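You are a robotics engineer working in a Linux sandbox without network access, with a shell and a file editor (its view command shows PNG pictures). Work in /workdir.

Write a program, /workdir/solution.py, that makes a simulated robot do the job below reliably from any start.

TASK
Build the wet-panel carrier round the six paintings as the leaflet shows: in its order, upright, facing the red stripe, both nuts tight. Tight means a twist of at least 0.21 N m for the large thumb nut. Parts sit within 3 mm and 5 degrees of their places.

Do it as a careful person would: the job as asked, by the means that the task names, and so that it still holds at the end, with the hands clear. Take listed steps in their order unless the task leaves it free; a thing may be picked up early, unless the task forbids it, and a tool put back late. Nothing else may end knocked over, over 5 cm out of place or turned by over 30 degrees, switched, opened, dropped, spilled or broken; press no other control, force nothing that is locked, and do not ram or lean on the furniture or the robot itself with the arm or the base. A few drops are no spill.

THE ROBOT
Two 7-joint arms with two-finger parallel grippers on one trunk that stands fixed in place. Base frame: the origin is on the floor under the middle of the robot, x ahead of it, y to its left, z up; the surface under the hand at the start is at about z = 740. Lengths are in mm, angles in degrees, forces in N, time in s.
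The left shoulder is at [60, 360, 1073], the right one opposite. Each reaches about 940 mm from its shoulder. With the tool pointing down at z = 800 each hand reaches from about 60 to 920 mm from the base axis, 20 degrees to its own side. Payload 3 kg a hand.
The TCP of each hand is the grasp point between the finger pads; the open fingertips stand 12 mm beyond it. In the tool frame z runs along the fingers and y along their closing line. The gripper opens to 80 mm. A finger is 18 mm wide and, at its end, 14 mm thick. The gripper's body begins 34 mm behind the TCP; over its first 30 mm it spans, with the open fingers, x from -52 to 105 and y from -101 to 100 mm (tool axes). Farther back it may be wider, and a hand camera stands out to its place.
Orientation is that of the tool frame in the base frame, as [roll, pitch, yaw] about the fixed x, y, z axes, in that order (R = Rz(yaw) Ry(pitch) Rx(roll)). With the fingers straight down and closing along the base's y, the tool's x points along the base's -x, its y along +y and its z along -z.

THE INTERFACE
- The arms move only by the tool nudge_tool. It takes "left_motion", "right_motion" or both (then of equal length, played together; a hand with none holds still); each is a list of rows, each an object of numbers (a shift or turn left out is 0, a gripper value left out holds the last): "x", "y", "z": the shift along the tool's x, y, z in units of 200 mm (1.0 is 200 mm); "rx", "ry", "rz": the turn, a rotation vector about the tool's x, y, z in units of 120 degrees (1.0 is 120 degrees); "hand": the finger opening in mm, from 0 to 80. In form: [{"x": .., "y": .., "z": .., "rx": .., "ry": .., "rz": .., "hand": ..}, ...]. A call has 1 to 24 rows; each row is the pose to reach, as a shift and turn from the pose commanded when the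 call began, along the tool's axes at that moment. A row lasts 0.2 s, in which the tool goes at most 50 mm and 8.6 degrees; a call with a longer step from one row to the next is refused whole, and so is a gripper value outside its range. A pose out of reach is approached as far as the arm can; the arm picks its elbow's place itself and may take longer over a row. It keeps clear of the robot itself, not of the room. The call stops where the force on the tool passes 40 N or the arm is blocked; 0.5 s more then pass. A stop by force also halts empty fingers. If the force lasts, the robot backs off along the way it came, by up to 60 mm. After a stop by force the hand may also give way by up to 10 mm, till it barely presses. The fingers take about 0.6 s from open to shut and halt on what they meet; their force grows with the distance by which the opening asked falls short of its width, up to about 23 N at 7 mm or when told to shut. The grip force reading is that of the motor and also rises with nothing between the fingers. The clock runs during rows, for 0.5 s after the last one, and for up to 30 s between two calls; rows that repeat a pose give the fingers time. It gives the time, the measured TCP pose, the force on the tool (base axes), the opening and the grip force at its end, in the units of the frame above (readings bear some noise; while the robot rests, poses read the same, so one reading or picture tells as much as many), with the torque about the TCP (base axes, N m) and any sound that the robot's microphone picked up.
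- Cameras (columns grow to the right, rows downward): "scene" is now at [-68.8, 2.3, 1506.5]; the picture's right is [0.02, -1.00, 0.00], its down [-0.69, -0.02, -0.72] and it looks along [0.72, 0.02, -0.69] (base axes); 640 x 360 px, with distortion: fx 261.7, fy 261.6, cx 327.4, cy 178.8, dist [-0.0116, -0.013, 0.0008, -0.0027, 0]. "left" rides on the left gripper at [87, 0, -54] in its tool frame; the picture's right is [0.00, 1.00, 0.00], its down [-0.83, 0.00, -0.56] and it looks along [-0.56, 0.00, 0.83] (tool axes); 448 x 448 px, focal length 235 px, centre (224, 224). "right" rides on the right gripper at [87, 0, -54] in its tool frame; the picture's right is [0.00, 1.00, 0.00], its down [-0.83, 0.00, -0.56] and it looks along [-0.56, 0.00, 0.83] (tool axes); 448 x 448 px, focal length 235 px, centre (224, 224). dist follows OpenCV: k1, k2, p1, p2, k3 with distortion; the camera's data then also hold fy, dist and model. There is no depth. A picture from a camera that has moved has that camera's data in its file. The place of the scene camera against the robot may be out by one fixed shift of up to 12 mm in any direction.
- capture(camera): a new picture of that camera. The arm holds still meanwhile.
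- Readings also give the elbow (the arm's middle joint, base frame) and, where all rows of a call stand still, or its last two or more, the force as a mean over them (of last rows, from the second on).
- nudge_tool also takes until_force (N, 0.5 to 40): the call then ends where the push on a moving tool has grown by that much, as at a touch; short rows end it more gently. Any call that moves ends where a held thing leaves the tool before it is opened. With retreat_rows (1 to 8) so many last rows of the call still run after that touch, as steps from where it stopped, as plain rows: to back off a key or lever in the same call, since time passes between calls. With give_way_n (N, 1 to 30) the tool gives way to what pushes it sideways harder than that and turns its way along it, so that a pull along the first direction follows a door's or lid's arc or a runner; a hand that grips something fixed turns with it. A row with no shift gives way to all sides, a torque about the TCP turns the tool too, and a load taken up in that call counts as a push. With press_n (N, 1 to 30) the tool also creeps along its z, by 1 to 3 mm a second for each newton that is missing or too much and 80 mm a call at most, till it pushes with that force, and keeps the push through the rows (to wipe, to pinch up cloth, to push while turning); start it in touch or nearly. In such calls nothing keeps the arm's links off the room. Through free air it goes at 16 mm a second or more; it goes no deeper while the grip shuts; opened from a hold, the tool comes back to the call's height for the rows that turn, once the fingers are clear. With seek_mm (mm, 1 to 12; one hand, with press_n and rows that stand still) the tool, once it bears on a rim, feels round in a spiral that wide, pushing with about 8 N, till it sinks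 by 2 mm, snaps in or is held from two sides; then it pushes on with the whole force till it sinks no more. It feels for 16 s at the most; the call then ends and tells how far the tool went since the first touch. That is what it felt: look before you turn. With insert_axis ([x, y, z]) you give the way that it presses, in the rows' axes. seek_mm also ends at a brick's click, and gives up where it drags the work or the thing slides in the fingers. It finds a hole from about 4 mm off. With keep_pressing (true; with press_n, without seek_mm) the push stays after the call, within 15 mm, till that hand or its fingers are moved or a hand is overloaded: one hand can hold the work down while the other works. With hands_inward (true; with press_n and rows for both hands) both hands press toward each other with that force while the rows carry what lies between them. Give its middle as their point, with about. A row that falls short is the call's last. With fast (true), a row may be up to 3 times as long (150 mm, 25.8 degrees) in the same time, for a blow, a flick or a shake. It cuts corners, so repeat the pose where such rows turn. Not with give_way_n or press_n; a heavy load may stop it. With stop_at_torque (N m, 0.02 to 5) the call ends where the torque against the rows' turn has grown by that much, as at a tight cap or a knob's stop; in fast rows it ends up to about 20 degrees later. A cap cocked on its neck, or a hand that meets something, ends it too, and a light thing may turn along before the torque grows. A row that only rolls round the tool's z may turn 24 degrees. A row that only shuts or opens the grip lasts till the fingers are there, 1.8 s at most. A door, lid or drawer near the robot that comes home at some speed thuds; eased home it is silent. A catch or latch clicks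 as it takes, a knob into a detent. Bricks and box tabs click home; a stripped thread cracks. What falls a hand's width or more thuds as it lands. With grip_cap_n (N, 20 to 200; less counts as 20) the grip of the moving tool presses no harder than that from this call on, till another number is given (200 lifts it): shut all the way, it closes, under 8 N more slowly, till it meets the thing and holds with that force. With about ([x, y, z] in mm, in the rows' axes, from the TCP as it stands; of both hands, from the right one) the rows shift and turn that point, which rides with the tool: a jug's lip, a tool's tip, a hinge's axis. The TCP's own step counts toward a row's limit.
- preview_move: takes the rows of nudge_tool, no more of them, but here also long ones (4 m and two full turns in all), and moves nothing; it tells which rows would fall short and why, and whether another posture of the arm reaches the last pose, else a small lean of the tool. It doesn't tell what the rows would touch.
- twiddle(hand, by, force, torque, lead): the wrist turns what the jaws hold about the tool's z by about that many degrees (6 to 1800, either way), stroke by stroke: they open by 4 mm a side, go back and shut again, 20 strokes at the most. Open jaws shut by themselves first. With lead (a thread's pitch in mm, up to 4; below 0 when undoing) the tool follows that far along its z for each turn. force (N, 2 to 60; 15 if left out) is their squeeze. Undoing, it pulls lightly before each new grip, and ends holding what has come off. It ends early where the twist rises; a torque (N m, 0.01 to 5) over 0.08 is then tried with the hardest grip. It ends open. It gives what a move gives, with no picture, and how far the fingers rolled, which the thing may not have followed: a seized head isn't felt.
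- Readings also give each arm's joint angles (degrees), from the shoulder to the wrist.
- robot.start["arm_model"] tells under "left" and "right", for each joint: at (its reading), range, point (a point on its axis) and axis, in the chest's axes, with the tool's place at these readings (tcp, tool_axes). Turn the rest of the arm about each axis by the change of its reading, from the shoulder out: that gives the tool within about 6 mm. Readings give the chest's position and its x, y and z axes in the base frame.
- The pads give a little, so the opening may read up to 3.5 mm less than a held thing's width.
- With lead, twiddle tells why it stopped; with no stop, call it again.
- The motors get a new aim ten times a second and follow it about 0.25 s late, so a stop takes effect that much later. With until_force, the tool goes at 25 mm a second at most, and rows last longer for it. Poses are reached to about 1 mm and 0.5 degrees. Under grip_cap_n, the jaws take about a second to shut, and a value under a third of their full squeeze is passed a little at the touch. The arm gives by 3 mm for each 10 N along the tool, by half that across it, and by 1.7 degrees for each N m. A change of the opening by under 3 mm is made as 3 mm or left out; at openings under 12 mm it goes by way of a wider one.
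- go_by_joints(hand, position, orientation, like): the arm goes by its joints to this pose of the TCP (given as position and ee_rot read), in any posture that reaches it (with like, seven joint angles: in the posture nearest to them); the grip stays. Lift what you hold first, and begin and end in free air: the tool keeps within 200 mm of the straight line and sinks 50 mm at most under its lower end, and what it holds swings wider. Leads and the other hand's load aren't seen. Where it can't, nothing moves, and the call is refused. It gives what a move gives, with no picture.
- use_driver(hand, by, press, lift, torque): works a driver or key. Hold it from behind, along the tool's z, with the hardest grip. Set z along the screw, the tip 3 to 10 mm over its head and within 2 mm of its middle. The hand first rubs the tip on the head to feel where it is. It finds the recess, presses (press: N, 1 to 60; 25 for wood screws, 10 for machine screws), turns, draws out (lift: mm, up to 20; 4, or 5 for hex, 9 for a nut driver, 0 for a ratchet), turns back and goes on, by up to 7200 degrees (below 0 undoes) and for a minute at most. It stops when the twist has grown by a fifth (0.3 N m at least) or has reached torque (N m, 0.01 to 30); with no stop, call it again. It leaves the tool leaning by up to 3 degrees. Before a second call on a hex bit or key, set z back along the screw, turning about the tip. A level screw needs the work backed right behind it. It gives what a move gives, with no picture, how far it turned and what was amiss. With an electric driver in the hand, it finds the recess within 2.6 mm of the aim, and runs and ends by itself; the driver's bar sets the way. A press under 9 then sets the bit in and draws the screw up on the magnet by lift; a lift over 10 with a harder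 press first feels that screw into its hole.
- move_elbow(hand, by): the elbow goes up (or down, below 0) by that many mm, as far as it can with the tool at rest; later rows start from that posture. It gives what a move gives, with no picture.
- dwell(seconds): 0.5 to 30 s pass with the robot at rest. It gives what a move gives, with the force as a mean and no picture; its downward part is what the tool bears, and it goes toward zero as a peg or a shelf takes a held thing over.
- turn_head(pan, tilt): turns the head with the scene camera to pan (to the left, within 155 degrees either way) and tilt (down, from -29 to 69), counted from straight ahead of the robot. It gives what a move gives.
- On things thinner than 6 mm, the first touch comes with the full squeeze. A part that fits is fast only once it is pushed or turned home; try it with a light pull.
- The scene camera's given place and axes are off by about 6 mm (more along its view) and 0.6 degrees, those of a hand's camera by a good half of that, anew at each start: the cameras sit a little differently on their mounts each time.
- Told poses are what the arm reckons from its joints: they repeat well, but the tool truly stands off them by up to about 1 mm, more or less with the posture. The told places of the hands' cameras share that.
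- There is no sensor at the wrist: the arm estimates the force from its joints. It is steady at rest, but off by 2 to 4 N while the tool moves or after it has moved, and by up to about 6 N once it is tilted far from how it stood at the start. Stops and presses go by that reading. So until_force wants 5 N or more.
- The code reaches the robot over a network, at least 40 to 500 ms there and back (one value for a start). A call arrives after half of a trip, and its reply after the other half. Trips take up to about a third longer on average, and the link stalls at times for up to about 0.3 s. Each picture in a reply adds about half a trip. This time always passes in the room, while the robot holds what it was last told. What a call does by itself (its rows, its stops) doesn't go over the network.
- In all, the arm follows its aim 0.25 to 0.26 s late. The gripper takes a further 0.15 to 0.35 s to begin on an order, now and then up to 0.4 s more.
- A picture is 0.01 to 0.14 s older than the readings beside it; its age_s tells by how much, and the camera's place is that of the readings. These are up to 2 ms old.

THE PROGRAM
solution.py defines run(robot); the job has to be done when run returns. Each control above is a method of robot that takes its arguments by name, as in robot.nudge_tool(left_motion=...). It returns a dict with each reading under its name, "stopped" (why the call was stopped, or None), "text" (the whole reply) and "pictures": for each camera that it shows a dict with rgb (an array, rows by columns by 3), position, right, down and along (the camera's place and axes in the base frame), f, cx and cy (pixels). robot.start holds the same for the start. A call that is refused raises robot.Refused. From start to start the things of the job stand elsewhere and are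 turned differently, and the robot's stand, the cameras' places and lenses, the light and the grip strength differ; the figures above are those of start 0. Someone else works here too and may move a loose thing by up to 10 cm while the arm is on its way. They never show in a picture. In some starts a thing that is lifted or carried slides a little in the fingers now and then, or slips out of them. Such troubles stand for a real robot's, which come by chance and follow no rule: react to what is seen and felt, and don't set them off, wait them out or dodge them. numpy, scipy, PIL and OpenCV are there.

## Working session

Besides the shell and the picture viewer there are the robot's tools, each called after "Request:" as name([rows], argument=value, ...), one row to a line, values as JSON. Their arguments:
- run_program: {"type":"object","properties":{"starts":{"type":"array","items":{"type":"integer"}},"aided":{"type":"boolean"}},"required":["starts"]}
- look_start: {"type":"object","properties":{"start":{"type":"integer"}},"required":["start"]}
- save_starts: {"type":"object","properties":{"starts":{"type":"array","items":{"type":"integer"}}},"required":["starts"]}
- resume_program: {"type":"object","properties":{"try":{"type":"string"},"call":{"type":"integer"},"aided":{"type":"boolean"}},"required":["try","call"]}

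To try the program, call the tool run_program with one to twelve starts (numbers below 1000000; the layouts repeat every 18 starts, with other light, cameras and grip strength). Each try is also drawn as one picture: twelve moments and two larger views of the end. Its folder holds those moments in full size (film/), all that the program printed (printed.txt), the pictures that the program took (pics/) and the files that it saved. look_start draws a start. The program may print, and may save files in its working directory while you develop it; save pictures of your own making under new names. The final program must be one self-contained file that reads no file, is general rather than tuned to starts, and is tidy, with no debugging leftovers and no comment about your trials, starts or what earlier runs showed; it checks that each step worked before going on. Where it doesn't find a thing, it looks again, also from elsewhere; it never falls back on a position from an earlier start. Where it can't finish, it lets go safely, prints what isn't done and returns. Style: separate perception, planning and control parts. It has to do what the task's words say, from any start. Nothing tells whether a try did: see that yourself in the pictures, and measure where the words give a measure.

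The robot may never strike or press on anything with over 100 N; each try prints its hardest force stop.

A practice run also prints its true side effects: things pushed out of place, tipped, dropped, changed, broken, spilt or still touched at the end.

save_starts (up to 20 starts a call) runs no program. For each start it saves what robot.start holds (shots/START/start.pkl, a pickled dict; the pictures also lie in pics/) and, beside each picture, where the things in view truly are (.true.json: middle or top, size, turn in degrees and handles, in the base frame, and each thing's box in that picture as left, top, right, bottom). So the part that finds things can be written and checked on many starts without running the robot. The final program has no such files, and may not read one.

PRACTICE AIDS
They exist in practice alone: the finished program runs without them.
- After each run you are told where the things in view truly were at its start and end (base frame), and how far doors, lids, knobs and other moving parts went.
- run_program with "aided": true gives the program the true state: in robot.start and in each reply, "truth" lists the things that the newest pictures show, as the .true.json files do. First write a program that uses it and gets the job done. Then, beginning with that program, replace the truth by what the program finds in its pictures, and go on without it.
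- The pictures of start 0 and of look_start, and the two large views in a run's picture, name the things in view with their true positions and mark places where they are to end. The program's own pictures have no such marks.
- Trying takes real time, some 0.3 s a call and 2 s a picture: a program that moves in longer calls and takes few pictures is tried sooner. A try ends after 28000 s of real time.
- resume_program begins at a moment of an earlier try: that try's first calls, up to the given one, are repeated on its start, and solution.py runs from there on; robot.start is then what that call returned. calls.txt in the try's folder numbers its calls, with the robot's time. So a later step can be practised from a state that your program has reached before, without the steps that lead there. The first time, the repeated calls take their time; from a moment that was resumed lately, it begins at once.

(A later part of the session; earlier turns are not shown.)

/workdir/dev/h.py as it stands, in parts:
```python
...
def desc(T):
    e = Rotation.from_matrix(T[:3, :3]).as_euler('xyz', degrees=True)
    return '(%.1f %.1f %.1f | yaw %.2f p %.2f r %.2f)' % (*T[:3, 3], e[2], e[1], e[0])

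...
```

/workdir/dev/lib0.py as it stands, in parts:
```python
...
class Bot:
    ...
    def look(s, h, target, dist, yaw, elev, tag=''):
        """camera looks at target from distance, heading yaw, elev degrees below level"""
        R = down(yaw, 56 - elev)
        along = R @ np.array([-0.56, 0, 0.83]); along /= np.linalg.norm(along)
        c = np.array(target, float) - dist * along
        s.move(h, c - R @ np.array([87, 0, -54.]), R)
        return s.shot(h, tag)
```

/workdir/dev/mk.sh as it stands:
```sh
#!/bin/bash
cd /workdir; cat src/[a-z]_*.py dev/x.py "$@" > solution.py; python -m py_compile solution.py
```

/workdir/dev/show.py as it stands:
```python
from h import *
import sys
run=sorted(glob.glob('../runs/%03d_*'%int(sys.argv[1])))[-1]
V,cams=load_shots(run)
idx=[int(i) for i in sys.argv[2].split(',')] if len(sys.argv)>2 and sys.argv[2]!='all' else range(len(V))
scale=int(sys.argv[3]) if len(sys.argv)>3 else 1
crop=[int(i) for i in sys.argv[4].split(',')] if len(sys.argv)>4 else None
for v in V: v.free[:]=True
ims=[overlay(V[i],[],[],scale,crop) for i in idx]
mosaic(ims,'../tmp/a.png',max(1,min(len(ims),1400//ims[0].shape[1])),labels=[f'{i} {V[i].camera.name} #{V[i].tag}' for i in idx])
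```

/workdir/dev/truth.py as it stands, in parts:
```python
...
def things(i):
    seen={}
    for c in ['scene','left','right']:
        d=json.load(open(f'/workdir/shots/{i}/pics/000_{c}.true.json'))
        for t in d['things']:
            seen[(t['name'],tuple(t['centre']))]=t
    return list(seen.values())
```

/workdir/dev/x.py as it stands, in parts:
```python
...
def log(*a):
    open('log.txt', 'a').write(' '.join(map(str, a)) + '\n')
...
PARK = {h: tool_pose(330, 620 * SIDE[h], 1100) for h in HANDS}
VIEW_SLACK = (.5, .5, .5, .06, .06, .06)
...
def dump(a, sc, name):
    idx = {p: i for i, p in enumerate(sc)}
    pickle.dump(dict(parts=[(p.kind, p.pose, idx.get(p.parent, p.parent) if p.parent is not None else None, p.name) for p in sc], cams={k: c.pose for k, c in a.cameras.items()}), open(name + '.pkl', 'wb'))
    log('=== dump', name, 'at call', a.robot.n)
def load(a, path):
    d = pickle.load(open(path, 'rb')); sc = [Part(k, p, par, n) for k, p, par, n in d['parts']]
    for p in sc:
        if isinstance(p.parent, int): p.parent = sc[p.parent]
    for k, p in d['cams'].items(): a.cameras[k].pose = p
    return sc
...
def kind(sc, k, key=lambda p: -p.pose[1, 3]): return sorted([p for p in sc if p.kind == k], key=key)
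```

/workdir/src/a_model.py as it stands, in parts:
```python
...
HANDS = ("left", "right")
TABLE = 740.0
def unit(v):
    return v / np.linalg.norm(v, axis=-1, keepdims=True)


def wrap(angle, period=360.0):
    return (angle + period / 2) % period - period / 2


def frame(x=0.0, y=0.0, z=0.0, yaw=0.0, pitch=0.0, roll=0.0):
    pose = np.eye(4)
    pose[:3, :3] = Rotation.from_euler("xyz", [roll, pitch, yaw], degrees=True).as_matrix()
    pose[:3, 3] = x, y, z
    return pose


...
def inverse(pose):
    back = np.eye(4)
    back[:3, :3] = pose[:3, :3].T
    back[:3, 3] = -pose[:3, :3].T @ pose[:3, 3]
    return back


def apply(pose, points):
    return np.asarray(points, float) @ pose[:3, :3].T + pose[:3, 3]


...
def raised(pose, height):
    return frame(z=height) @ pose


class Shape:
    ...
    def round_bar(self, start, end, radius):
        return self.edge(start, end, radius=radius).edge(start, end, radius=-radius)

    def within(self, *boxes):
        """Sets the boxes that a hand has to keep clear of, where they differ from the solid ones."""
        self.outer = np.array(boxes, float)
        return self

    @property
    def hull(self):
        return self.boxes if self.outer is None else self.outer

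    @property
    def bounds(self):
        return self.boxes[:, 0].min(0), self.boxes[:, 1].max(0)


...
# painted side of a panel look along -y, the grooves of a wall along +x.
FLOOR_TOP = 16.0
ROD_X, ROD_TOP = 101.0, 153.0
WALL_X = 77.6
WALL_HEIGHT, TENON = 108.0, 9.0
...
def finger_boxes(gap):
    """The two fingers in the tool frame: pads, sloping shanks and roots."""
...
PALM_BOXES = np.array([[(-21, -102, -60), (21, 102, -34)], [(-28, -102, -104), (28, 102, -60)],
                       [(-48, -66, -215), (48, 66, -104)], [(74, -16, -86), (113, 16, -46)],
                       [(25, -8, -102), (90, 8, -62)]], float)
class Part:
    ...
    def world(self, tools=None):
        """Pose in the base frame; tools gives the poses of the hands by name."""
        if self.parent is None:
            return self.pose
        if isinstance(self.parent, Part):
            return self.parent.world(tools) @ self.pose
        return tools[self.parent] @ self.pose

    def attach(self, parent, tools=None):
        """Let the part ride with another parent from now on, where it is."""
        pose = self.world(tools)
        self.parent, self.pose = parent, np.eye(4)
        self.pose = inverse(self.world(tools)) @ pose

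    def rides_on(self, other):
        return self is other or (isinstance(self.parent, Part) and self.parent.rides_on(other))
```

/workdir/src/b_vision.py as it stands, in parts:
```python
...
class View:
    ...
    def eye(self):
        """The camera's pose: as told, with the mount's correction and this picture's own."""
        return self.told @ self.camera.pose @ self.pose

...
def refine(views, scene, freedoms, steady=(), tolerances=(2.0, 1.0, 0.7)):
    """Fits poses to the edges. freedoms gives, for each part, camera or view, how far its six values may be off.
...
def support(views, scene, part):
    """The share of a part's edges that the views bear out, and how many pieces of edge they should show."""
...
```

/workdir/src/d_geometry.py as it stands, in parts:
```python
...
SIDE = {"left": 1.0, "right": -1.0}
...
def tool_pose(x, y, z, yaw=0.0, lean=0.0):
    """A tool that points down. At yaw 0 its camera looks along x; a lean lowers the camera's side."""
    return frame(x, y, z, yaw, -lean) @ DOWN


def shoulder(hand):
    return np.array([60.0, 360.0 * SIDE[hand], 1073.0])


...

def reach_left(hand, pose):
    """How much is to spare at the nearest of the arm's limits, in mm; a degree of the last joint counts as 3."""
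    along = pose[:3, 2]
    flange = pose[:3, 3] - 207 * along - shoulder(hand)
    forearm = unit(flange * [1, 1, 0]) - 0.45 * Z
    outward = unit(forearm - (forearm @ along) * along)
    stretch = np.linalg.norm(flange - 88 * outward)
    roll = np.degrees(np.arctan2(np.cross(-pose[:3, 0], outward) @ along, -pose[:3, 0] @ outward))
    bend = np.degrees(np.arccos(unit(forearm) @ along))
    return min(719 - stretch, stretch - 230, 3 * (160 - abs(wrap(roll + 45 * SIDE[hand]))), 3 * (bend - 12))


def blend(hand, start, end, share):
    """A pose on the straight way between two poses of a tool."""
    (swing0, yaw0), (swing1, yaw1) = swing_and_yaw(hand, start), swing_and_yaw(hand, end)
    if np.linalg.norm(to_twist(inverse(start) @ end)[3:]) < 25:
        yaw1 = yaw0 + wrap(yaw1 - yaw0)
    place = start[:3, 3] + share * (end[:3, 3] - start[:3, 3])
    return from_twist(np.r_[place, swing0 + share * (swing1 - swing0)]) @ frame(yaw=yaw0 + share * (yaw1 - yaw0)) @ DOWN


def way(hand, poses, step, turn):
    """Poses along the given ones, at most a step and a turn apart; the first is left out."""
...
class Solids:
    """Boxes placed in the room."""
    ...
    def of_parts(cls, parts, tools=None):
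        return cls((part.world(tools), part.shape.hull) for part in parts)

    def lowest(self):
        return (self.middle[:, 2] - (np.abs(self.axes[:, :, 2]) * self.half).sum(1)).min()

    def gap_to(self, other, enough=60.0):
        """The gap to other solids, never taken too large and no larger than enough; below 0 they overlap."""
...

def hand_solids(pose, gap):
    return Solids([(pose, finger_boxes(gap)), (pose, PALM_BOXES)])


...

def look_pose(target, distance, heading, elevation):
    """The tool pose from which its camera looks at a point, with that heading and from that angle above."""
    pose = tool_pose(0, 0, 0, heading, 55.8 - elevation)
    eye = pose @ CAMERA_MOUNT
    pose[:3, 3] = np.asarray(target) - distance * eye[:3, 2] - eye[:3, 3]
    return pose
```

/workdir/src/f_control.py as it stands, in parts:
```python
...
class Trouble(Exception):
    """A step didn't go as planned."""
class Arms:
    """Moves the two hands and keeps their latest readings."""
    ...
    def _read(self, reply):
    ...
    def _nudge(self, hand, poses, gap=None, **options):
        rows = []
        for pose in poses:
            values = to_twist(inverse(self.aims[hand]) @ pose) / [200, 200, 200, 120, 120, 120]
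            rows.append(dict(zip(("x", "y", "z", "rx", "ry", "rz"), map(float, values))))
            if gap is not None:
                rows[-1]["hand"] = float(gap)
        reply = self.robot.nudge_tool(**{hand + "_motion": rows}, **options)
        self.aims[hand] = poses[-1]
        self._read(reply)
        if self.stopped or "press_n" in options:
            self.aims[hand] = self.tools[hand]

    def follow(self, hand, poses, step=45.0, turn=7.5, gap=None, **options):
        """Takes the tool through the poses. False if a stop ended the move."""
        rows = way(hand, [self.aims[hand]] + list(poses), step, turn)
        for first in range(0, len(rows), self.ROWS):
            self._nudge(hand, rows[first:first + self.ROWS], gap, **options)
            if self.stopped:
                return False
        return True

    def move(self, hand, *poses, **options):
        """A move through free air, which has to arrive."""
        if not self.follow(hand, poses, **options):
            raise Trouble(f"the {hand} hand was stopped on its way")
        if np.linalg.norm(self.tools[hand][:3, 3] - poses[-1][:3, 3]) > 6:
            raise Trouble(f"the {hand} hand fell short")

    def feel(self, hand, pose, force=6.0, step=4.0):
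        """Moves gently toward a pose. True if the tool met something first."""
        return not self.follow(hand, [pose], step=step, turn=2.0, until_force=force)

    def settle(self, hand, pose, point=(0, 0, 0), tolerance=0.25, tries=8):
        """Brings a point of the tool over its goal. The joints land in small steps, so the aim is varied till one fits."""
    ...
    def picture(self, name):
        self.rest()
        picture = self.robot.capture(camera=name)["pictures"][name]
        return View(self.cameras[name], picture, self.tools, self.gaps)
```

```bash
cd /workdir; python - <<'E'
s=open('src/d_geometry.py').read()
a=s.index('def reach_left'); b=s.index('def blend')
s=s[:a]+'''def forearm(hand, pose):
    """The wrist's middle and the way from it to the flange, with the elbow up."""
    along = pose[:3, 2]
    flange = pose[:3, 3] - 207 * along
    heading = unit((flange - shoulder(hand)) * [1, 1, 0]) - 0.45 * Z
    outward = unit(heading - (heading @ along) * along)
    return flange - 88 * outward, outward, unit(heading)


def reach_left(hand, pose):
    """How much is to spare at the nearest of the arm's limits, in mm; a degree of a joint counts as 3."""
    wrist, outward, heading = forearm(hand, pose)
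    along = pose[:3, 2]
    stretch = np.linalg.norm(wrist - shoulder(hand))
    roll = np.degrees(np.arctan2(np.cross(-pose[:3, 0], outward) @ along, -pose[:3, 0] @ outward))
    bend = np.degrees(np.arccos(heading @ along))
    return min(719 - stretch, stretch - 230, 3 * (160 - abs(wrap(roll + 45 * SIDE[hand]))), 3 * (bend - 12))


'''+s[b:]
a=s.index('def hand_solids'); b=s.index('def look_pose')
s=s[:a]+'''def arm_boxes(hand, pose):
    """The wrist and the forearm, roughly."""
    wrist = forearm(hand, pose)[0]
    line = wrist - shoulder(hand)
    length = np.clip(np.linalg.norm(line), 200, 718)
    ahead = (length ** 2 + 327 ** 2 - 393 ** 2) / (2 * length)
    across = unit(np.cross(Z, line))
    elbow = shoulder(hand) + ahead * unit(line) + np.sqrt(327 ** 2 - ahead ** 2) * np.cross(unit(line), across)
    link = np.eye(4)
    link[:3] = np.column_stack([unit(elbow - wrist), across, np.cross(unit(elbow - wrist), across), wrist])
    return [(pose, np.array([[(-50, -50, -290), (50, 50, -215)]], float)),
            (link, np.array([[(-55, -70, -55), (393, 70, 55)]], float))]


def other(hand):
    return HANDS[1 - HANDS.index(hand)]


class Room:
    """What one hand, and what it holds, has to keep clear of."""

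    def __init__(self, hand, parts, tools, gaps, neighbours=None):
        """neighbours are the poses of the other hand to reckon with; its present one if left out."""
        self.hand, self.gap = hand, gaps[hand]
        self.load = [part for part in parts if part.holder == hand]
        self.things = Solids.of_parts([part for part in parts if part.holder is None])
        second, placed = other(hand), []
        for pose in [tools[second]] if neighbours is None else neighbours:
            placed += [(pose, finger_boxes(gaps[second])), (pose, PALM_BOXES)] + arm_boxes(second, pose)
            placed += [(part.world({second: pose}), part.shape.hull) for part in parts if part.holder == second]
        self.neighbour = Solids(placed)

    def spare(self, pose, gap=None, loaded=True):
        """The room that is left at a pose, from the things, the table and, less a margin, the other arm."""
        placed = [(pose, finger_boxes(self.gap if gap is None else gap)), (pose, PALM_BOXES)]
        placed += [(part.world({self.hand: pose}), part.shape.hull) for part in self.load if loaded]
        solids = Solids(placed)
        return min(solids.gap_to(self.things), solids.lowest() - TABLE + 3,
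                   Solids(placed + arm_boxes(self.hand, pose)).gap_to(self.neighbour) - 10)

    def route(self, start, goal):
        """Poses by which the tool gets to a goal: straight if there is room, else over the top of things."""
        wanted = min(self.spare(start) - 2, self.spare(goal) - 2, 25.0)
        base = max(start[2, 3], goal[2, 3])
        routes = [[goal]] + [[self._aloft(start, z), self._aloft(goal, z), goal]
                             for z in np.arange(base, max(base, 1100) + 41, 40)]
        middle = blend(self.hand, start, goal, 0.5)
        middle[:3, 3] = 420, 420 * SIDE[self.hand], 1110
        routes.append([self._aloft(start, 1110), middle, self._aloft(goal, 1110), goal])
        spares = []
        for poses in routes:
            least = np.inf
            for pose in way(self.hand, [start] + poses, 20.0, 10.0):
                least = min(least, self.spare(pose), 25 + min(reach_left(self.hand, pose), 0) * 5)
                if least < min(wanted, 0):
                    break
            if least >= wanted:
                return poses
            spares.append(least)
        return routes[int(np.argmax(spares))] if max(spares) >= min(wanted, 5) else None

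    def _aloft(self, pose, height):
        """The pose raised to a height and, if need be, drawn in toward the shoulder."""
        pose = raised(pose, max(height - pose[2, 3], 0))
        line = forearm(self.hand, pose)[0] - shoulder(self.hand)
        return frame(*(-unit(line * [1, 1, 0]) * 1.2 * max(np.linalg.norm(line) - 712, 0))) @ pose


'''+s[b:]
s+='''

def viewpoints(room, target, headings, distances=(250, 300, 350), elevations=(32, 42, 55)):
    """Tool poses from which the hand can look at a point, the best first; headings are the best ways to look."""
    choices = itertools.product(headings, (0, -18, 18, -36, 36), enumerate(distances), enumerate(elevations))
    for heading, off, (_, distance), (_, elevation) in sorted(choices, key=lambda c: abs(c[1]) / 20 + c[2][0] + c[3][0]):
        pose = look_pose(target, distance, heading + off, elevation)
        if reach_left(room.hand, pose) > 15 and pose[0, 3] > 280 and room.spare(pose, 80) > 20:
            yield pose
'''
open('src/d_geometry.py','w').write(s)

s=open('src/a_model.py').read()
s=s.replace('''    def rides_on(self, other):''','''    @property
    def holder(self):
        """The name of the hand that carries the part, or None."""
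        return self.parent.holder if isinstance(self.parent, Part) else self.parent

    def rides_on(self, other):''')
open('src/a_model.py','w').write(s)

s=open('src/f_control.py').read()
s=s.replace('''        self.aims[hand] = poses[-1]
        self._read(reply)
        if self.stopped or "press_n" in options:
            self.aims[hand] = self.tools[hand]
''','''        start, self.aims[hand] = self.aims[hand], poses[-1]
        self._read(reply)
        if self.stopped or "press_n" in options:
            self.aims[hand] = self.tools[hand]
        if self.stopped and "until_force" in options:
            line = poses[-1][:3, 3] - start[:3, 3]
            share = (self.tools[hand][:3, 3] - start[:3, 3]) @ line / max(line @ line, 1e-6)
            self.aims[hand] = blend(hand, start, poses[-1], np.clip(share, 0, 1))
''')
s=s.replace('''        self.aims[hand] = self.tools[hand]

    def grip''','''        self.aims[hand] = self.tools[hand]

    def press_down(self, hand, depth, force=8.0, step=1.5):
        """Lowers the tool by a depth, and follows where a chamfer leads it aside. Returns the depth left to go."""
        bottom = self.tools[hand][2, 3] - depth
        for _ in range(5):
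            before = self.tools[hand][2, 3]
            if not self.feel(hand, raised(self.aims[hand], bottom - self.aims[hand][2, 3]), force, step):
                break
            if before - self.tools[hand][2, 3] < 0.7:
                break
            aside = (self.tools[hand][:3, 3] - self.aims[hand][:3, 3]) * [1, 1, 0]
            self.follow(hand, [frame(*aside) @ self.aims[hand]])
        return self.tools[hand][2, 3] - bottom

    def grip''')
open('src/f_control.py','w').write(s)
E
cat > dev/e5.py <<'E'
class J:
    def __init__(s, a, sc): s.a, s.sc = a, sc; s.floor = kind(sc, 'floor')[0]
    def room(s, h, without=(), neighbours=None): return Room(h, [p for p in s.sc if p not in without], s.a.tools, s.a.gaps, neighbours)
    def travel(s, h, goal, gap=None):
        r = s.room(h).route(s.a.aims[h], goal)
        if r is None: raise Trouble('no route')
        s.a.move(h, *r, gap=gap)
    def pick(s, h, part, G, gap, lift, hover=60):
        a = s.a
        s.travel(h, part.world() @ G @ frame(z=-hover), gap)
        v = a.picture(h); refine([v], s.sc, {part: (3, 3, 0, 0, 0, 2)}); log('pick', part.kind, desc(part.pose), np.round(support([v], s.sc, part), 2), 'room', s.room(h, [part]).spare(part.world() @ G, gap))
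        a.move(h, part.world() @ G @ frame(z=-22))
        if a.feel(h, part.world() @ G, 9): log('MET something')
        a.grip(h, 0); part.attach(h, a.tools)
        a.feel(h, raised(a.aims[h], lift), 12)
    def walls(s): return [p for p in s.sc if p.kind == 'wall' and p.parent is s.floor]
    def wall(s, h, wall, side, flip):
        a, floor = s.a, s.floor
        G = frame(yaw=flip) @ tool_pose(0, -27, WALL_HEIGHT - 1, 90)
        s.pick(h, wall, G, 44, 18)
        seat = frame(side * WALL_X, 0, FLOOR_TOP, 90 + 90 * side)
        goal = lambda up: floor.pose @ seat @ frame(0, 0, up) @ inverse(wall.pose)
        s.travel(h, goal(40)); a.move(h, goal(14))
        v = a.picture(h)
        refine([v], s.sc, {wall: (.5, 2, 2, 2, .7, .7), floor: (2, 2, 0, 0, 0, 1), v: VIEW_SLACK}, tolerances=(3, 2, 1, .7))
        a.settle(h, goal(11), apply(wall.pose, (0, 0, -TENON)), 0.5, 4)
        left = a.press_down(h, wall.world(a.tools)[2, 3] - TABLE - FLOOR_TOP + 1)
        log('wall seated', left, desc(inverse(floor.pose @ seat) @ wall.world(a.tools)))
        a.grip(h, 30); wall.parent, wall.pose = floor, seat
        a.move(h, raised(a.aims[h], 60))
E
cat > dev/e6.py <<'E'
def test(robot):
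    a = Arms(robot); sc = load(a, '/workdir/runs/012_start3/s0.pkl'); j = J(a, sc)
    W = kind(sc, 'wall')
    j.wall('left', W[0], 1, 0); j.travel('left', PARK['left'])
    j.wall('right', W[1], -1, 180)
    V = []
    for p in (look_pose(apply(j.floor.pose, (0, 0, 124)), 180, 9, 85), look_pose(apply(j.floor.pose, (0, 0, 124)), 200, 99, 80), look_pose(apply(j.floor.pose, (0, 0, 90)), 250, 99, 40)):
        j.travel('right', p, 80); V.append(a.picture('right'))
    err = refine(V, sc, {j.floor: (2, 2, 0, 0, 0, 1), W[0]: (1, 1, 1, 1, 1, 1), W[1]: (1, 1, 1, 1, 1, 1), **{v: VIEW_SLACK for v in V}})
    for w in W: log(desc(w.pose), err[w])
    j.travel('right', PARK['right']); dump(a, sc, 's3')
    g = kind(sc, 'guard')[0]; h = 'left'
    room = j.room(h, [g])
    for lean in (35, 40, 45, 50, 55, 60):
        log(lean, [(x, round(room.spare(g.pose @ frame(yaw=180) @ tool_pose(x, 0, 27, 0, -lean), 16), 1)) for x in (64, 66, 68, 70, 72)], reach_left(h, g.pose @ frame(yaw=180) @ tool_pose(68, 0, 27, 0, -lean)))
E
dev/mk.sh dev/e5.py dev/e6.py
```

```text
(no output)
```

Request:
resume_program(try="012_start3", call=28, aided=true)

```text
start 3: the program crashed; ended at 84 s after 26 calls; force stops 0; side effects: pc end1 is still touched; picture: runs/014_start3/film.png
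truly, at the start (base frame, mm): carrier floor middle [631.0, 11.0, 816.0], turned 9.0 degrees; grooved end wall middle [589.0, 406.0, 805.0], turned -77.0 degrees; plywood guard middle [553.0, 224.0, 763.0], turned -81.0 degrees; grooved end wall middle [513.0, -439.0, 805.0], turned 66.0 degrees; plywood guard middle [567.0, -238.0, 763.0], turned -81.0 degrees; landscape painting middle [666.0, -222.0, 795.0], turned -81.0 degrees; landscape painting middle [593.0, 230.0, 795.0], turned -81.0 degrees; landscape painting middle [725.0, -213.0, 795.0], turned -81.0 degrees; landscape painting middle [712.0, 248.0, 795.0], turned -81.0 degrees; landscape painting middle [607.0, -232.0, 795.0], turned -81.0 degrees; landscape painting middle [652.0, 239.0, 795.0], turned -81.0 degrees; clamping bar middle [433.0, -4.0, 746.0], turned -92.0 degrees; carrying handle middle [471.0, 300.0, 767.0], turned 88.0 degrees; large thumb nut middle [508.0, -143.0, 747.0], turned 0.0 degrees; large thumb nut middle [629.0, -510.0, 747.0], turned 38.0 degrees; slotted drying block middle [633.0, 236.0, 750.0], turned -81.0 degrees
truly, at the end (base frame, mm): carrier floor middle [631.0, 11.0, 816.0], turned 9.0 degrees; grooved end wall middle [708.0, 23.0, 804.0], turned -171.0 degrees; plywood guard middle [553.0, 224.0, 763.0], turned -81.0 degrees; grooved end wall middle [513.0, -440.0, 823.0], turned 66.0 degrees; plywood guard middle [567.0, -238.0, 763.0], turned -81.0 degrees; landscape painting middle [666.0, -222.0, 795.0], turned -81.0 degrees; landscape painting middle [593.0, 230.0, 795.0], turned -81.0 degrees; landscape painting middle [725.0, -213.0, 795.0], turned -81.0 degrees; landscape painting middle [712.0, 248.0, 795.0], turned -81.0 degrees; landscape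 painting middle [607.0, -232.0, 795.0], turned -81.0 degrees; landscape painting middle [652.0, 239.0, 795.0], turned -81.0 degrees; clamping bar middle [433.0, -4.0, 746.0], turned -92.0 degrees; carrying handle middle [471.0, 300.0, 767.0], turned 88.0 degrees; large thumb nut middle [508.0, -143.0, 747.0], turned 0.0 degrees; mortised block middle [513.0, -440.0, 748.0], turned -114.0 degrees; slotted drying block middle [646.0, -225.0, 750.0], turned -81.0 degrees
Traceback (most recent call last):
  File "solution.py", line 894, in run
    try: test(Spy(robot))
         ~~~~^^^^^^^^^^^^
  File "solution.py", line 931, in test
    j.wall('right', W[1], -1, 180)
    ~~~~~~^^^^^^^^^^^^^^^^^^^^^^^^
  File "solution.py", line 919, in wall
    s.travel(h, goal(40)); a.move(h, goal(14))
    ~~~~~~~~^^^^^^^^^^^^^
  File "solution.py", line 902, in travel
    if r is None: raise Trouble('no route')
                  ^^^^^^^^^^^^^^^^^^^^^^^^^
<run_path>.Trouble: no route
```

```bash
cd /workdir; d=$(ls -d runs/* | tail -1); echo $d; grep -v '^  #' $d/log.txt | cut -c1-250; tail -3 $d/calls.txt
```

```text
runs/014_start3
pick wall (588.11 406.38 756.00 | yaw -76.81 p 0.00 r 0.00) [ 0.9 65.8] room 40.99999999999993
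wall seated 0.17807222475460094 (-0.69 -0.02 -0.82 | yaw 0.07 p 0.15 r 0.39)
pick wall (512.44 -438.97 756.00 | yaw 66.47 p 0.00 r 0.00) [ 0.83 65.73] room 50.0
52 80.6 s nudge_tool
53 82.5 s nudge_tool
54 84.1 s nudge_tool
```

```bash
cd /workdir; sed -i 's/^FLOOR_TOP = 16.0/FLOOR_TOP = 15.0/' src/a_model.py; sed -i "s/j.wall('right', W\[1\], -1, 180)/j.wall('right', W[1], -1, 0)/" dev/e6.py; dev/mk.sh dev/e5.py dev/e6.py
```

```text
(no output)
```

Request:
resume_program(try="012_start3", call=28, aided=true)

```text
start 3: the program crashed; ended at 99 s after 34 calls; force stops 0; side effects: none; picture: runs/015_start3/film.png
truly, at the start (base frame, mm): carrier floor middle [631.0, 11.0, 816.0], turned 9.0 degrees; grooved end wall middle [589.0, 406.0, 805.0], turned -77.0 degrees; plywood guard middle [553.0, 224.0, 763.0], turned -81.0 degrees; grooved end wall middle [513.0, -439.0, 805.0], turned 66.0 degrees; plywood guard middle [567.0, -238.0, 763.0], turned -81.0 degrees; landscape painting middle [666.0, -222.0, 795.0], turned -81.0 degrees; landscape painting middle [593.0, 230.0, 795.0], turned -81.0 degrees; landscape painting middle [725.0, -213.0, 795.0], turned -81.0 degrees; landscape painting middle [712.0, 248.0, 795.0], turned -81.0 degrees; landscape painting middle [607.0, -232.0, 795.0], turned -81.0 degrees; landscape painting middle [652.0, 239.0, 795.0], turned -81.0 degrees; clamping bar middle [433.0, -4.0, 746.0], turned -92.0 degrees; carrying handle middle [471.0, 300.0, 767.0], turned 88.0 degrees; large thumb nut middle [508.0, -143.0, 747.0], turned 0.0 degrees; large thumb nut middle [629.0, -510.0, 747.0], turned 38.0 degrees; slotted drying block middle [633.0, 236.0, 750.0], turned -81.0 degrees
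truly, at the end (base frame, mm): carrier floor middle [631.0, 11.0, 816.0], turned 9.0 degrees; grooved end wall middle [708.0, 23.0, 804.0], turned -171.0 degrees; plywood guard middle [553.0, 224.0, 763.0], turned -81.0 degrees; grooved end wall middle [554.0, -1.0, 804.0], turned 9.0 degrees; plywood guard middle [567.0, -238.0, 763.0], turned -81.0 degrees; landscape painting middle [666.0, -222.0, 795.0], turned -81.0 degrees; landscape painting middle [593.0, 230.0, 795.0], turned -81.0 degrees; landscape painting middle [725.0, -213.0, 795.0], turned -81.0 degrees; landscape painting middle [712.0, 248.0, 795.0], turned -81.0 degrees; landscape painting middle [607.0, -232.0, 795.0], turned -81.0 degrees; landscape painting middle [652.0, 239.0, 795.0], turned -81.0 degrees; clamping bar middle [433.0, -4.0, 746.0], turned -92.0 degrees; carrying handle middle [471.0, 300.0, 767.0], turned 88.0 degrees; large thumb nut middle [508.0, -143.0, 747.0], turned 0.0 degrees; large thumb nut middle [629.0, -510.0, 747.0], turned 38.0 degrees; slotted drying block middle [646.0, -225.0, 750.0], turned -81.0 degrees
Traceback (most recent call last):
  File "solution.py", line 894, in run
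    try: test(Spy(robot))
         ~~~~^^^^^^^^^^^^
  File "solution.py", line 934, in test
    j.travel('right', p, 80); V.append(a.picture('right'))
    ~~~~~~~~^^^^^^^^^^^^^^^^
  File "solution.py", line 902, in travel
    if r is None: raise Trouble('no route')
                  ^^^^^^^^^^^^^^^^^^^^^^^^^
<run_path>.Trouble: no route
```

```bash
cd /workdir; d=$(ls -d runs/* | tail -1); echo $d; grep -v '^  #' $d/log.txt | sed 's/np.float64//g' | cut -c1-250; tail -1 $d/calls.txt; cd dev; python show.py 15 4,5,6
```

```text
runs/015_start3
pick wall (588.11 406.38 756.00 | yaw -76.81 p 0.00 r 0.00) [ 0.9 65.8] room 41.00000000000003
wall seated 0.3167121245761564 (-0.54 -0.71 -0.73 | yaw -0.13 p 0.17 r -0.04)
pick wall (512.31 -438.73 756.00 | yaw 66.50 p 0.00 r 0.00) [ 0.82 65.89] room 50.0
      stopped in row 7 (right hand): the force on the tool changed by as much as was asked; the commanded pose now lies on the row's line, as far along as the tool got
wall seated 1.1662859956909415 (0.03 -0.17 0.21 | yaw -0.11 p -0.08 r -0.00)
62 98.5 s nudge_toolTraceback (most recent call last):
  File "/workdir/dev/show.py", line 9, in <module>
    ims=[overlay(V[i],[],[],scale,crop) for i in idx]
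                 ~^^^
IndexError: list index out of range
```

View /workdir/tmp/a.png

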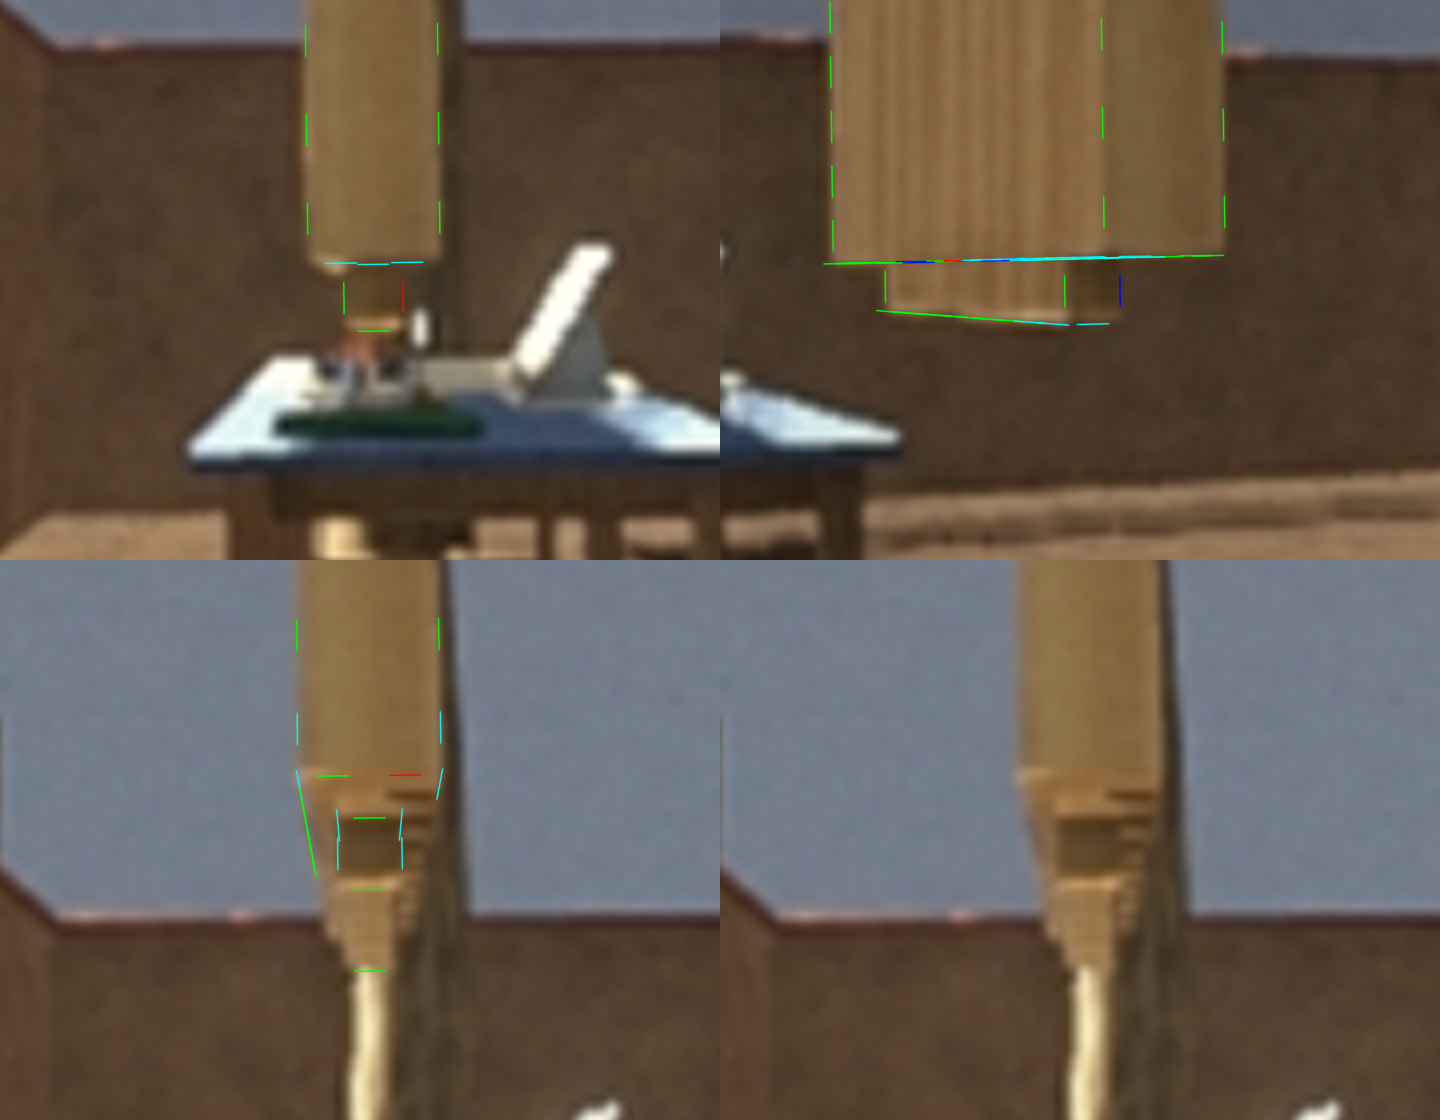

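```bash
cd /workdir; cat > dev/e6.py <<'E'
def test(robot):
    a = Arms(robot); sc = load(a, '/workdir/runs/012_start3/s0.pkl'); j = J(a, sc)
    W = kind(sc, 'wall')
    for w, side in zip(W, (1, -1)): w.parent, w.pose = j.floor, frame(side * WALL_X, 0, FLOOR_TOP, 90 + 90 * side)
    V = []
    for hd, d, el in ((9, 200, 60), (99, 200, 80), (99, 250, 40)):
        p = next(viewpoints(j.room('right'), apply(j.floor.pose, (0, 0, 110)), [hd], (d, d + 40), (el, el - 10)))
        j.travel('right', p, 80); V.append(a.picture('right'))
    err = refine(V, sc, {j.floor: (2, 2, 0, 0, 0, 1), W[0]: (1, 1, 1, 1, 1, 1), W[1]: (1, 1, 1, 1, 1, 1), **{v: VIEW_SLACK for v in V}})
    for w in W: log(desc(w.pose), err[w])
    j.travel('right', PARK['right']); dump(a, sc, 's3')
    g = kind(sc, 'guard')[0]; h = 'left'
    room = j.room(h, [g])
    Gf = lambda x, lean: tool_pose(-x, 0, 27, 0, lean) if False else frame(yaw=180) @ tool_pose(x, 0, 27, 0, -lean)
    for lean in (35, 40, 45, 50, 55, 60):
        log(lean, [(x, round(float(room.spare(g.pose @ Gf(x, lean), 16)), 1)) for x in (64, 66, 68, 70, 72)], reach_left(h, g.pose @ Gf(68, lean)))
    G = Gf(69, 50)
    j.pick(h, g, G, 20, 20, 50); a.picture(h)
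    a.move(h, raised(a.aims[h], 100)); a.picture(h); dump(a, sc, 's4')
E
dev/mk.sh dev/e5.py dev/e6.py; sed -i 's/^ims=/os.system("rm -f ..\/tmp\/a.png")\nims=/' dev/show.py
```

```text
(no output)
```

Request:
resume_program(try="015_start3", call=62, aided=true)

```text
start 3: the program crashed; ended at 104 s after 4 calls; force stops 0; side effects: none; picture: runs/016_start3/film.png
truly, at the start (base frame, mm): carrier floor middle [631.0, 11.0, 816.0], turned 9.0 degrees; grooved end wall middle [589.0, 406.0, 805.0], turned -77.0 degrees; plywood guard middle [553.0, 224.0, 763.0], turned -81.0 degrees; grooved end wall middle [513.0, -439.0, 805.0], turned 66.0 degrees; plywood guard middle [567.0, -238.0, 763.0], turned -81.0 degrees; landscape painting middle [666.0, -222.0, 795.0], turned -81.0 degrees; landscape painting middle [593.0, 230.0, 795.0], turned -81.0 degrees; landscape painting middle [725.0, -213.0, 795.0], turned -81.0 degrees; landscape painting middle [712.0, 248.0, 795.0], turned -81.0 degrees; landscape painting middle [607.0, -232.0, 795.0], turned -81.0 degrees; landscape painting middle [652.0, 239.0, 795.0], turned -81.0 degrees; clamping bar middle [433.0, -4.0, 746.0], turned -92.0 degrees; carrying handle middle [471.0, 300.0, 767.0], turned 88.0 degrees; large thumb nut middle [508.0, -143.0, 747.0], turned 0.0 degrees; large thumb nut middle [629.0, -510.0, 747.0], turned 38.0 degrees; slotted drying block middle [633.0, 236.0, 750.0], turned -81.0 degrees
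truly, at the end (base frame, mm): carrier floor middle [631.0, 11.0, 816.0], turned 9.0 degrees; grooved end wall middle [708.0, 23.0, 804.0], turned -171.0 degrees; plywood guard middle [553.0, 224.0, 763.0], turned -81.0 degrees; grooved end wall middle [554.0, -1.0, 804.0], turned 9.0 degrees; plywood guard middle [567.0, -238.0, 763.0], turned -81.0 degrees; landscape painting middle [666.0, -222.0, 795.0], turned -81.0 degrees; landscape painting middle [593.0, 230.0, 795.0], turned -81.0 degrees; landscape painting middle [725.0, -213.0, 795.0], turned -81.0 degrees; landscape painting middle [712.0, 248.0, 795.0], turned -81.0 degrees; landscape painting middle [607.0, -232.0, 795.0], turned -81.0 degrees; landscape painting middle [652.0, 239.0, 795.0], turned -81.0 degrees; clamping bar middle [433.0, -4.0, 746.0], turned -92.0 degrees; carrying handle middle [471.0, 300.0, 767.0], turned 88.0 degrees; large thumb nut middle [508.0, -143.0, 747.0], turned 0.0 degrees; large thumb nut middle [629.0, -510.0, 747.0], turned 38.0 degrees; slotted drying block middle [633.0, 236.0, 750.0], turned -81.0 degrees
Traceback (most recent call last):
  File "solution.py", line 894, in run
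    try: test(Spy(robot))
         ~~~~^^^^^^^^^^^^
  File "solution.py", line 934, in test
    j.travel('right', p, 80); V.append(a.picture('right'))
    ~~~~~~~~^^^^^^^^^^^^^^^^
  File "solution.py", line 903, in travel
    s.a.move(h, *r, gap=gap)
    ~~~~~~~~^^^^^^^^^^^^^^^^
  File "solution.py", line 785, in move
    raise Trouble(f"the {hand} hand fell short")
<run_path>.Trouble: the right hand fell short
```

```bash
cd /workdir; d=$(ls -d runs/* | tail -1); echo $d; cat $d/log.txt | sed 's/np.float64//g' | cut -c1-220 | tail -24; tail -1 $d/calls.txt; cd dev; python show.py 16
```

```text
runs/016_start3
  #1 nudge r 12  [613.6, 8.2, 962.3] [179.9, -4.2, -171.1] F [-0.5, 1.2, -2.0] M [0.1, 0.04, -0.05] gap 79.6 
  #3 capture right shot 0
  #4 nudge r 13  [617.0, 14.3, 961.9] [-175.0, -5.8, -144.0] F [-1.0, 1.5, -0.3] M [0.08, -0.08, -0.11] gap 79.6 
      right hand out of reach, approached as far as the arm can: row 5 (row 5: joint 1 at its end (1 is at the shoulder); short by 3.0 mm and 8.0 degrees)
66 104.4 s nudge_tool
```

View /workdir/tmp/a.png

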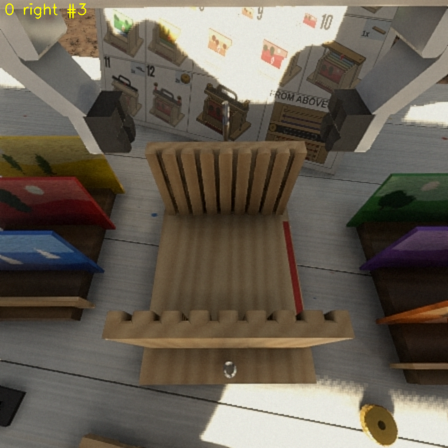

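```bash
cd /workdir/dev; cat > t9.py <<'E'
from h import *
for r in ('012','015','016'):
  for tag,cam,rep in pickle.load(open(glob.glob(f'../runs/{r}_*')[0]+'/shots.pkl','rb')):
    rd=rep['readings']; print(r,tag,cam,rd[cam+'_position'],rd[cam+'_ee_rot'],rd[cam+'_joint angles'],rd[cam+'_elbow'])
print(pickle.load(open('../shots/3/start.pkl','rb'))['arm_model']['right'])
E
python t9.py
```

```text
012 5 left [478.6, 571.4, 1100.5] [-179.9, -10.2, 170.0] [-3.5, -10.4, -19.9, 123.7, -9.2, 75.0, -29.7] [78.0, 389.0, 1398.1]
012 8 left [599.6, 380.8, 1080.7] [-179.9, -10.0, 110.0] [9.8, 0.3, -9.1, 116.2, -10.1, 67.5, -65.0] [144.1, 359.1, 1389.0]
012 11 left [619.1, 180.5, 1100.1] [-179.9, -19.8, 150.1] [20.6, 19.0, -1.8, 86.2, -3.1, 94.3, -10.8] [230.0, 299.0, 1344.9]
012 14 left [599.9, 180.9, 1080.2] [179.9, -10.1, -119.9] [22.5, 4.7, -7.3, 111.0, 11.2, 67.4, 70.7] [162.9, 327.9, 1380.9]
012 18 right [479.4, -470.6, 1100.1] [-179.9, -9.9, -170.3] [0.7, -15.9, -12.7, 129.5, -7.3, 75.4, -18.6] [51.2, -378.1, 1399.0]
012 21 right [599.1, -281.6, 1080.3] [179.9, -10.1, -110.1] [13.9, 2.1, -2.9, 113.7, -9.0, 69.8, -55.3] [152.0, -342.0, 1386.1]
012 24 right [618.9, -81.1, 1100.5] [-179.9, -20.1, -149.8] [25.3, 27.8, 2.2, 72.8, -2.1, 99.5, -2.7] [258.2, -263.0, 1314.0]
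012 27 right [600.4, -80.3, 1080.0] [-180.0, -10.0, 120.1] [29.5, 10.7, -5.2, 103.5, 11.8, 67.4, 79.5] [185.1, -298.0, 1368.0]
012 31 left [563.1, 400.8, 923.0] [179.9, 0.1, -167.1] [23.6, 6.4, -28.0, 135.9, 4.6, 38.5, 5.0] [173.9, 352.9, 1379.1]
012 46 left [558.5, 40.6, 1060.8] [180.0, 0.0, -90.4] [64.0, 9.5, -33.0, 109.8, 5.8, 62.3, 118.3] [152.8, 270.9, 1372.8]
012 49 right [558.0, -147.2, 989.9] [179.9, 55.9, -90.1] [107.7, -56.1, -94.2, 137.5, -0.8, 27.8, -83.5] [219.0, -588.1, 1243.9]
012 52 right [501.4, -137.5, 989.8] [179.7, 55.6, -110.3] [101.3, -49.8, -86.5, 156.9, 4.7, -2.3, -71.7] [187.2, -577.0, 1281.0]
012 55 right [559.0, -132.2, 964.0] [-179.9, 65.7, -90.0] [110.3, -68.5, -99.0, 137.4, -2.6, 23.8, -88.8] [240.1, -612.0, 1177.1]
015 3 left [560.8, 403.5, 924.1] [179.7, 0.2, -166.9] [27.8, 6.1, -32.5, 136.3, 4.8, 38.5, 4.8] [172.0, 350.8, 1380.0]
015 11 left [701.9, 46.7, 877.2] [-180.0, 0.2, 99.2] [36.2, 42.5, -12.8, 85.9, 11.0, 52.7, -60.9] [290.9, 214.0, 1252.0]
015 19 right [537.4, -451.7, 922.7] [179.8, -0.2, -23.6] [84.0, -40.6, -94.0, 135.6, -52.8, 55.0, -130.7] [120.0, -578.0, 1309.2]
015 27 right [561.2, -30.5, 874.6] [179.9, -0.5, -81.3] [156.8, -46.4, -117.9, 112.7, -51.9, 55.1, -33.1] [323.9, -394.1, 1263.1]
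016 3 right [613.4, 8.2, 962.4] [179.9, -4.2, -171.0] [163.8, -50.7, -113.7, 91.6, -45.2, 73.5, 49.5] [336.0, -361.8, 1246.9]
{'at': [9.76, -5.15, 5.26, 132.95, 0.6, 52.21, 14.64], 'range': [[-164.0, 164.0], [-99.0, 99.0], [-164.0, 164.0], [6.0, 174.0], [-164.0, 164.0], [-33.0, 179.0], [-209.0, 119.0]], 'point': [[60.0, -360.0, 0.0], [60.0, -360.0, 0.0], [32.0, -364.8, 314.7], [111.4, -343.5, 322.1], [453.6, -253.2, 151.8], [453.6, -253.2, 151.8], [538.7, -231.0, 44.8]], 'axis': [[0.0, 0.0, 1.0], [-0.1695, 0.9855, 0.0], [-0.0885, -0.0152, 0.996], [-0.2588, 0.9659, -0.0082], [0.7643, 0.1996, -0.6132], [-0.2526, 0.9676, 0.0], [-0.0004, -0.0001, -1.0]], 'slides': [False, False, False, False, False, False, False], 'tcp': [538.7, -231.0, -55.2], 'tool_axes': [[-1.0, 0.0001, 0.0004], [0.0001, 1.0, -0.0001], [-0.0004, -0.0001, -1.0]]}
```

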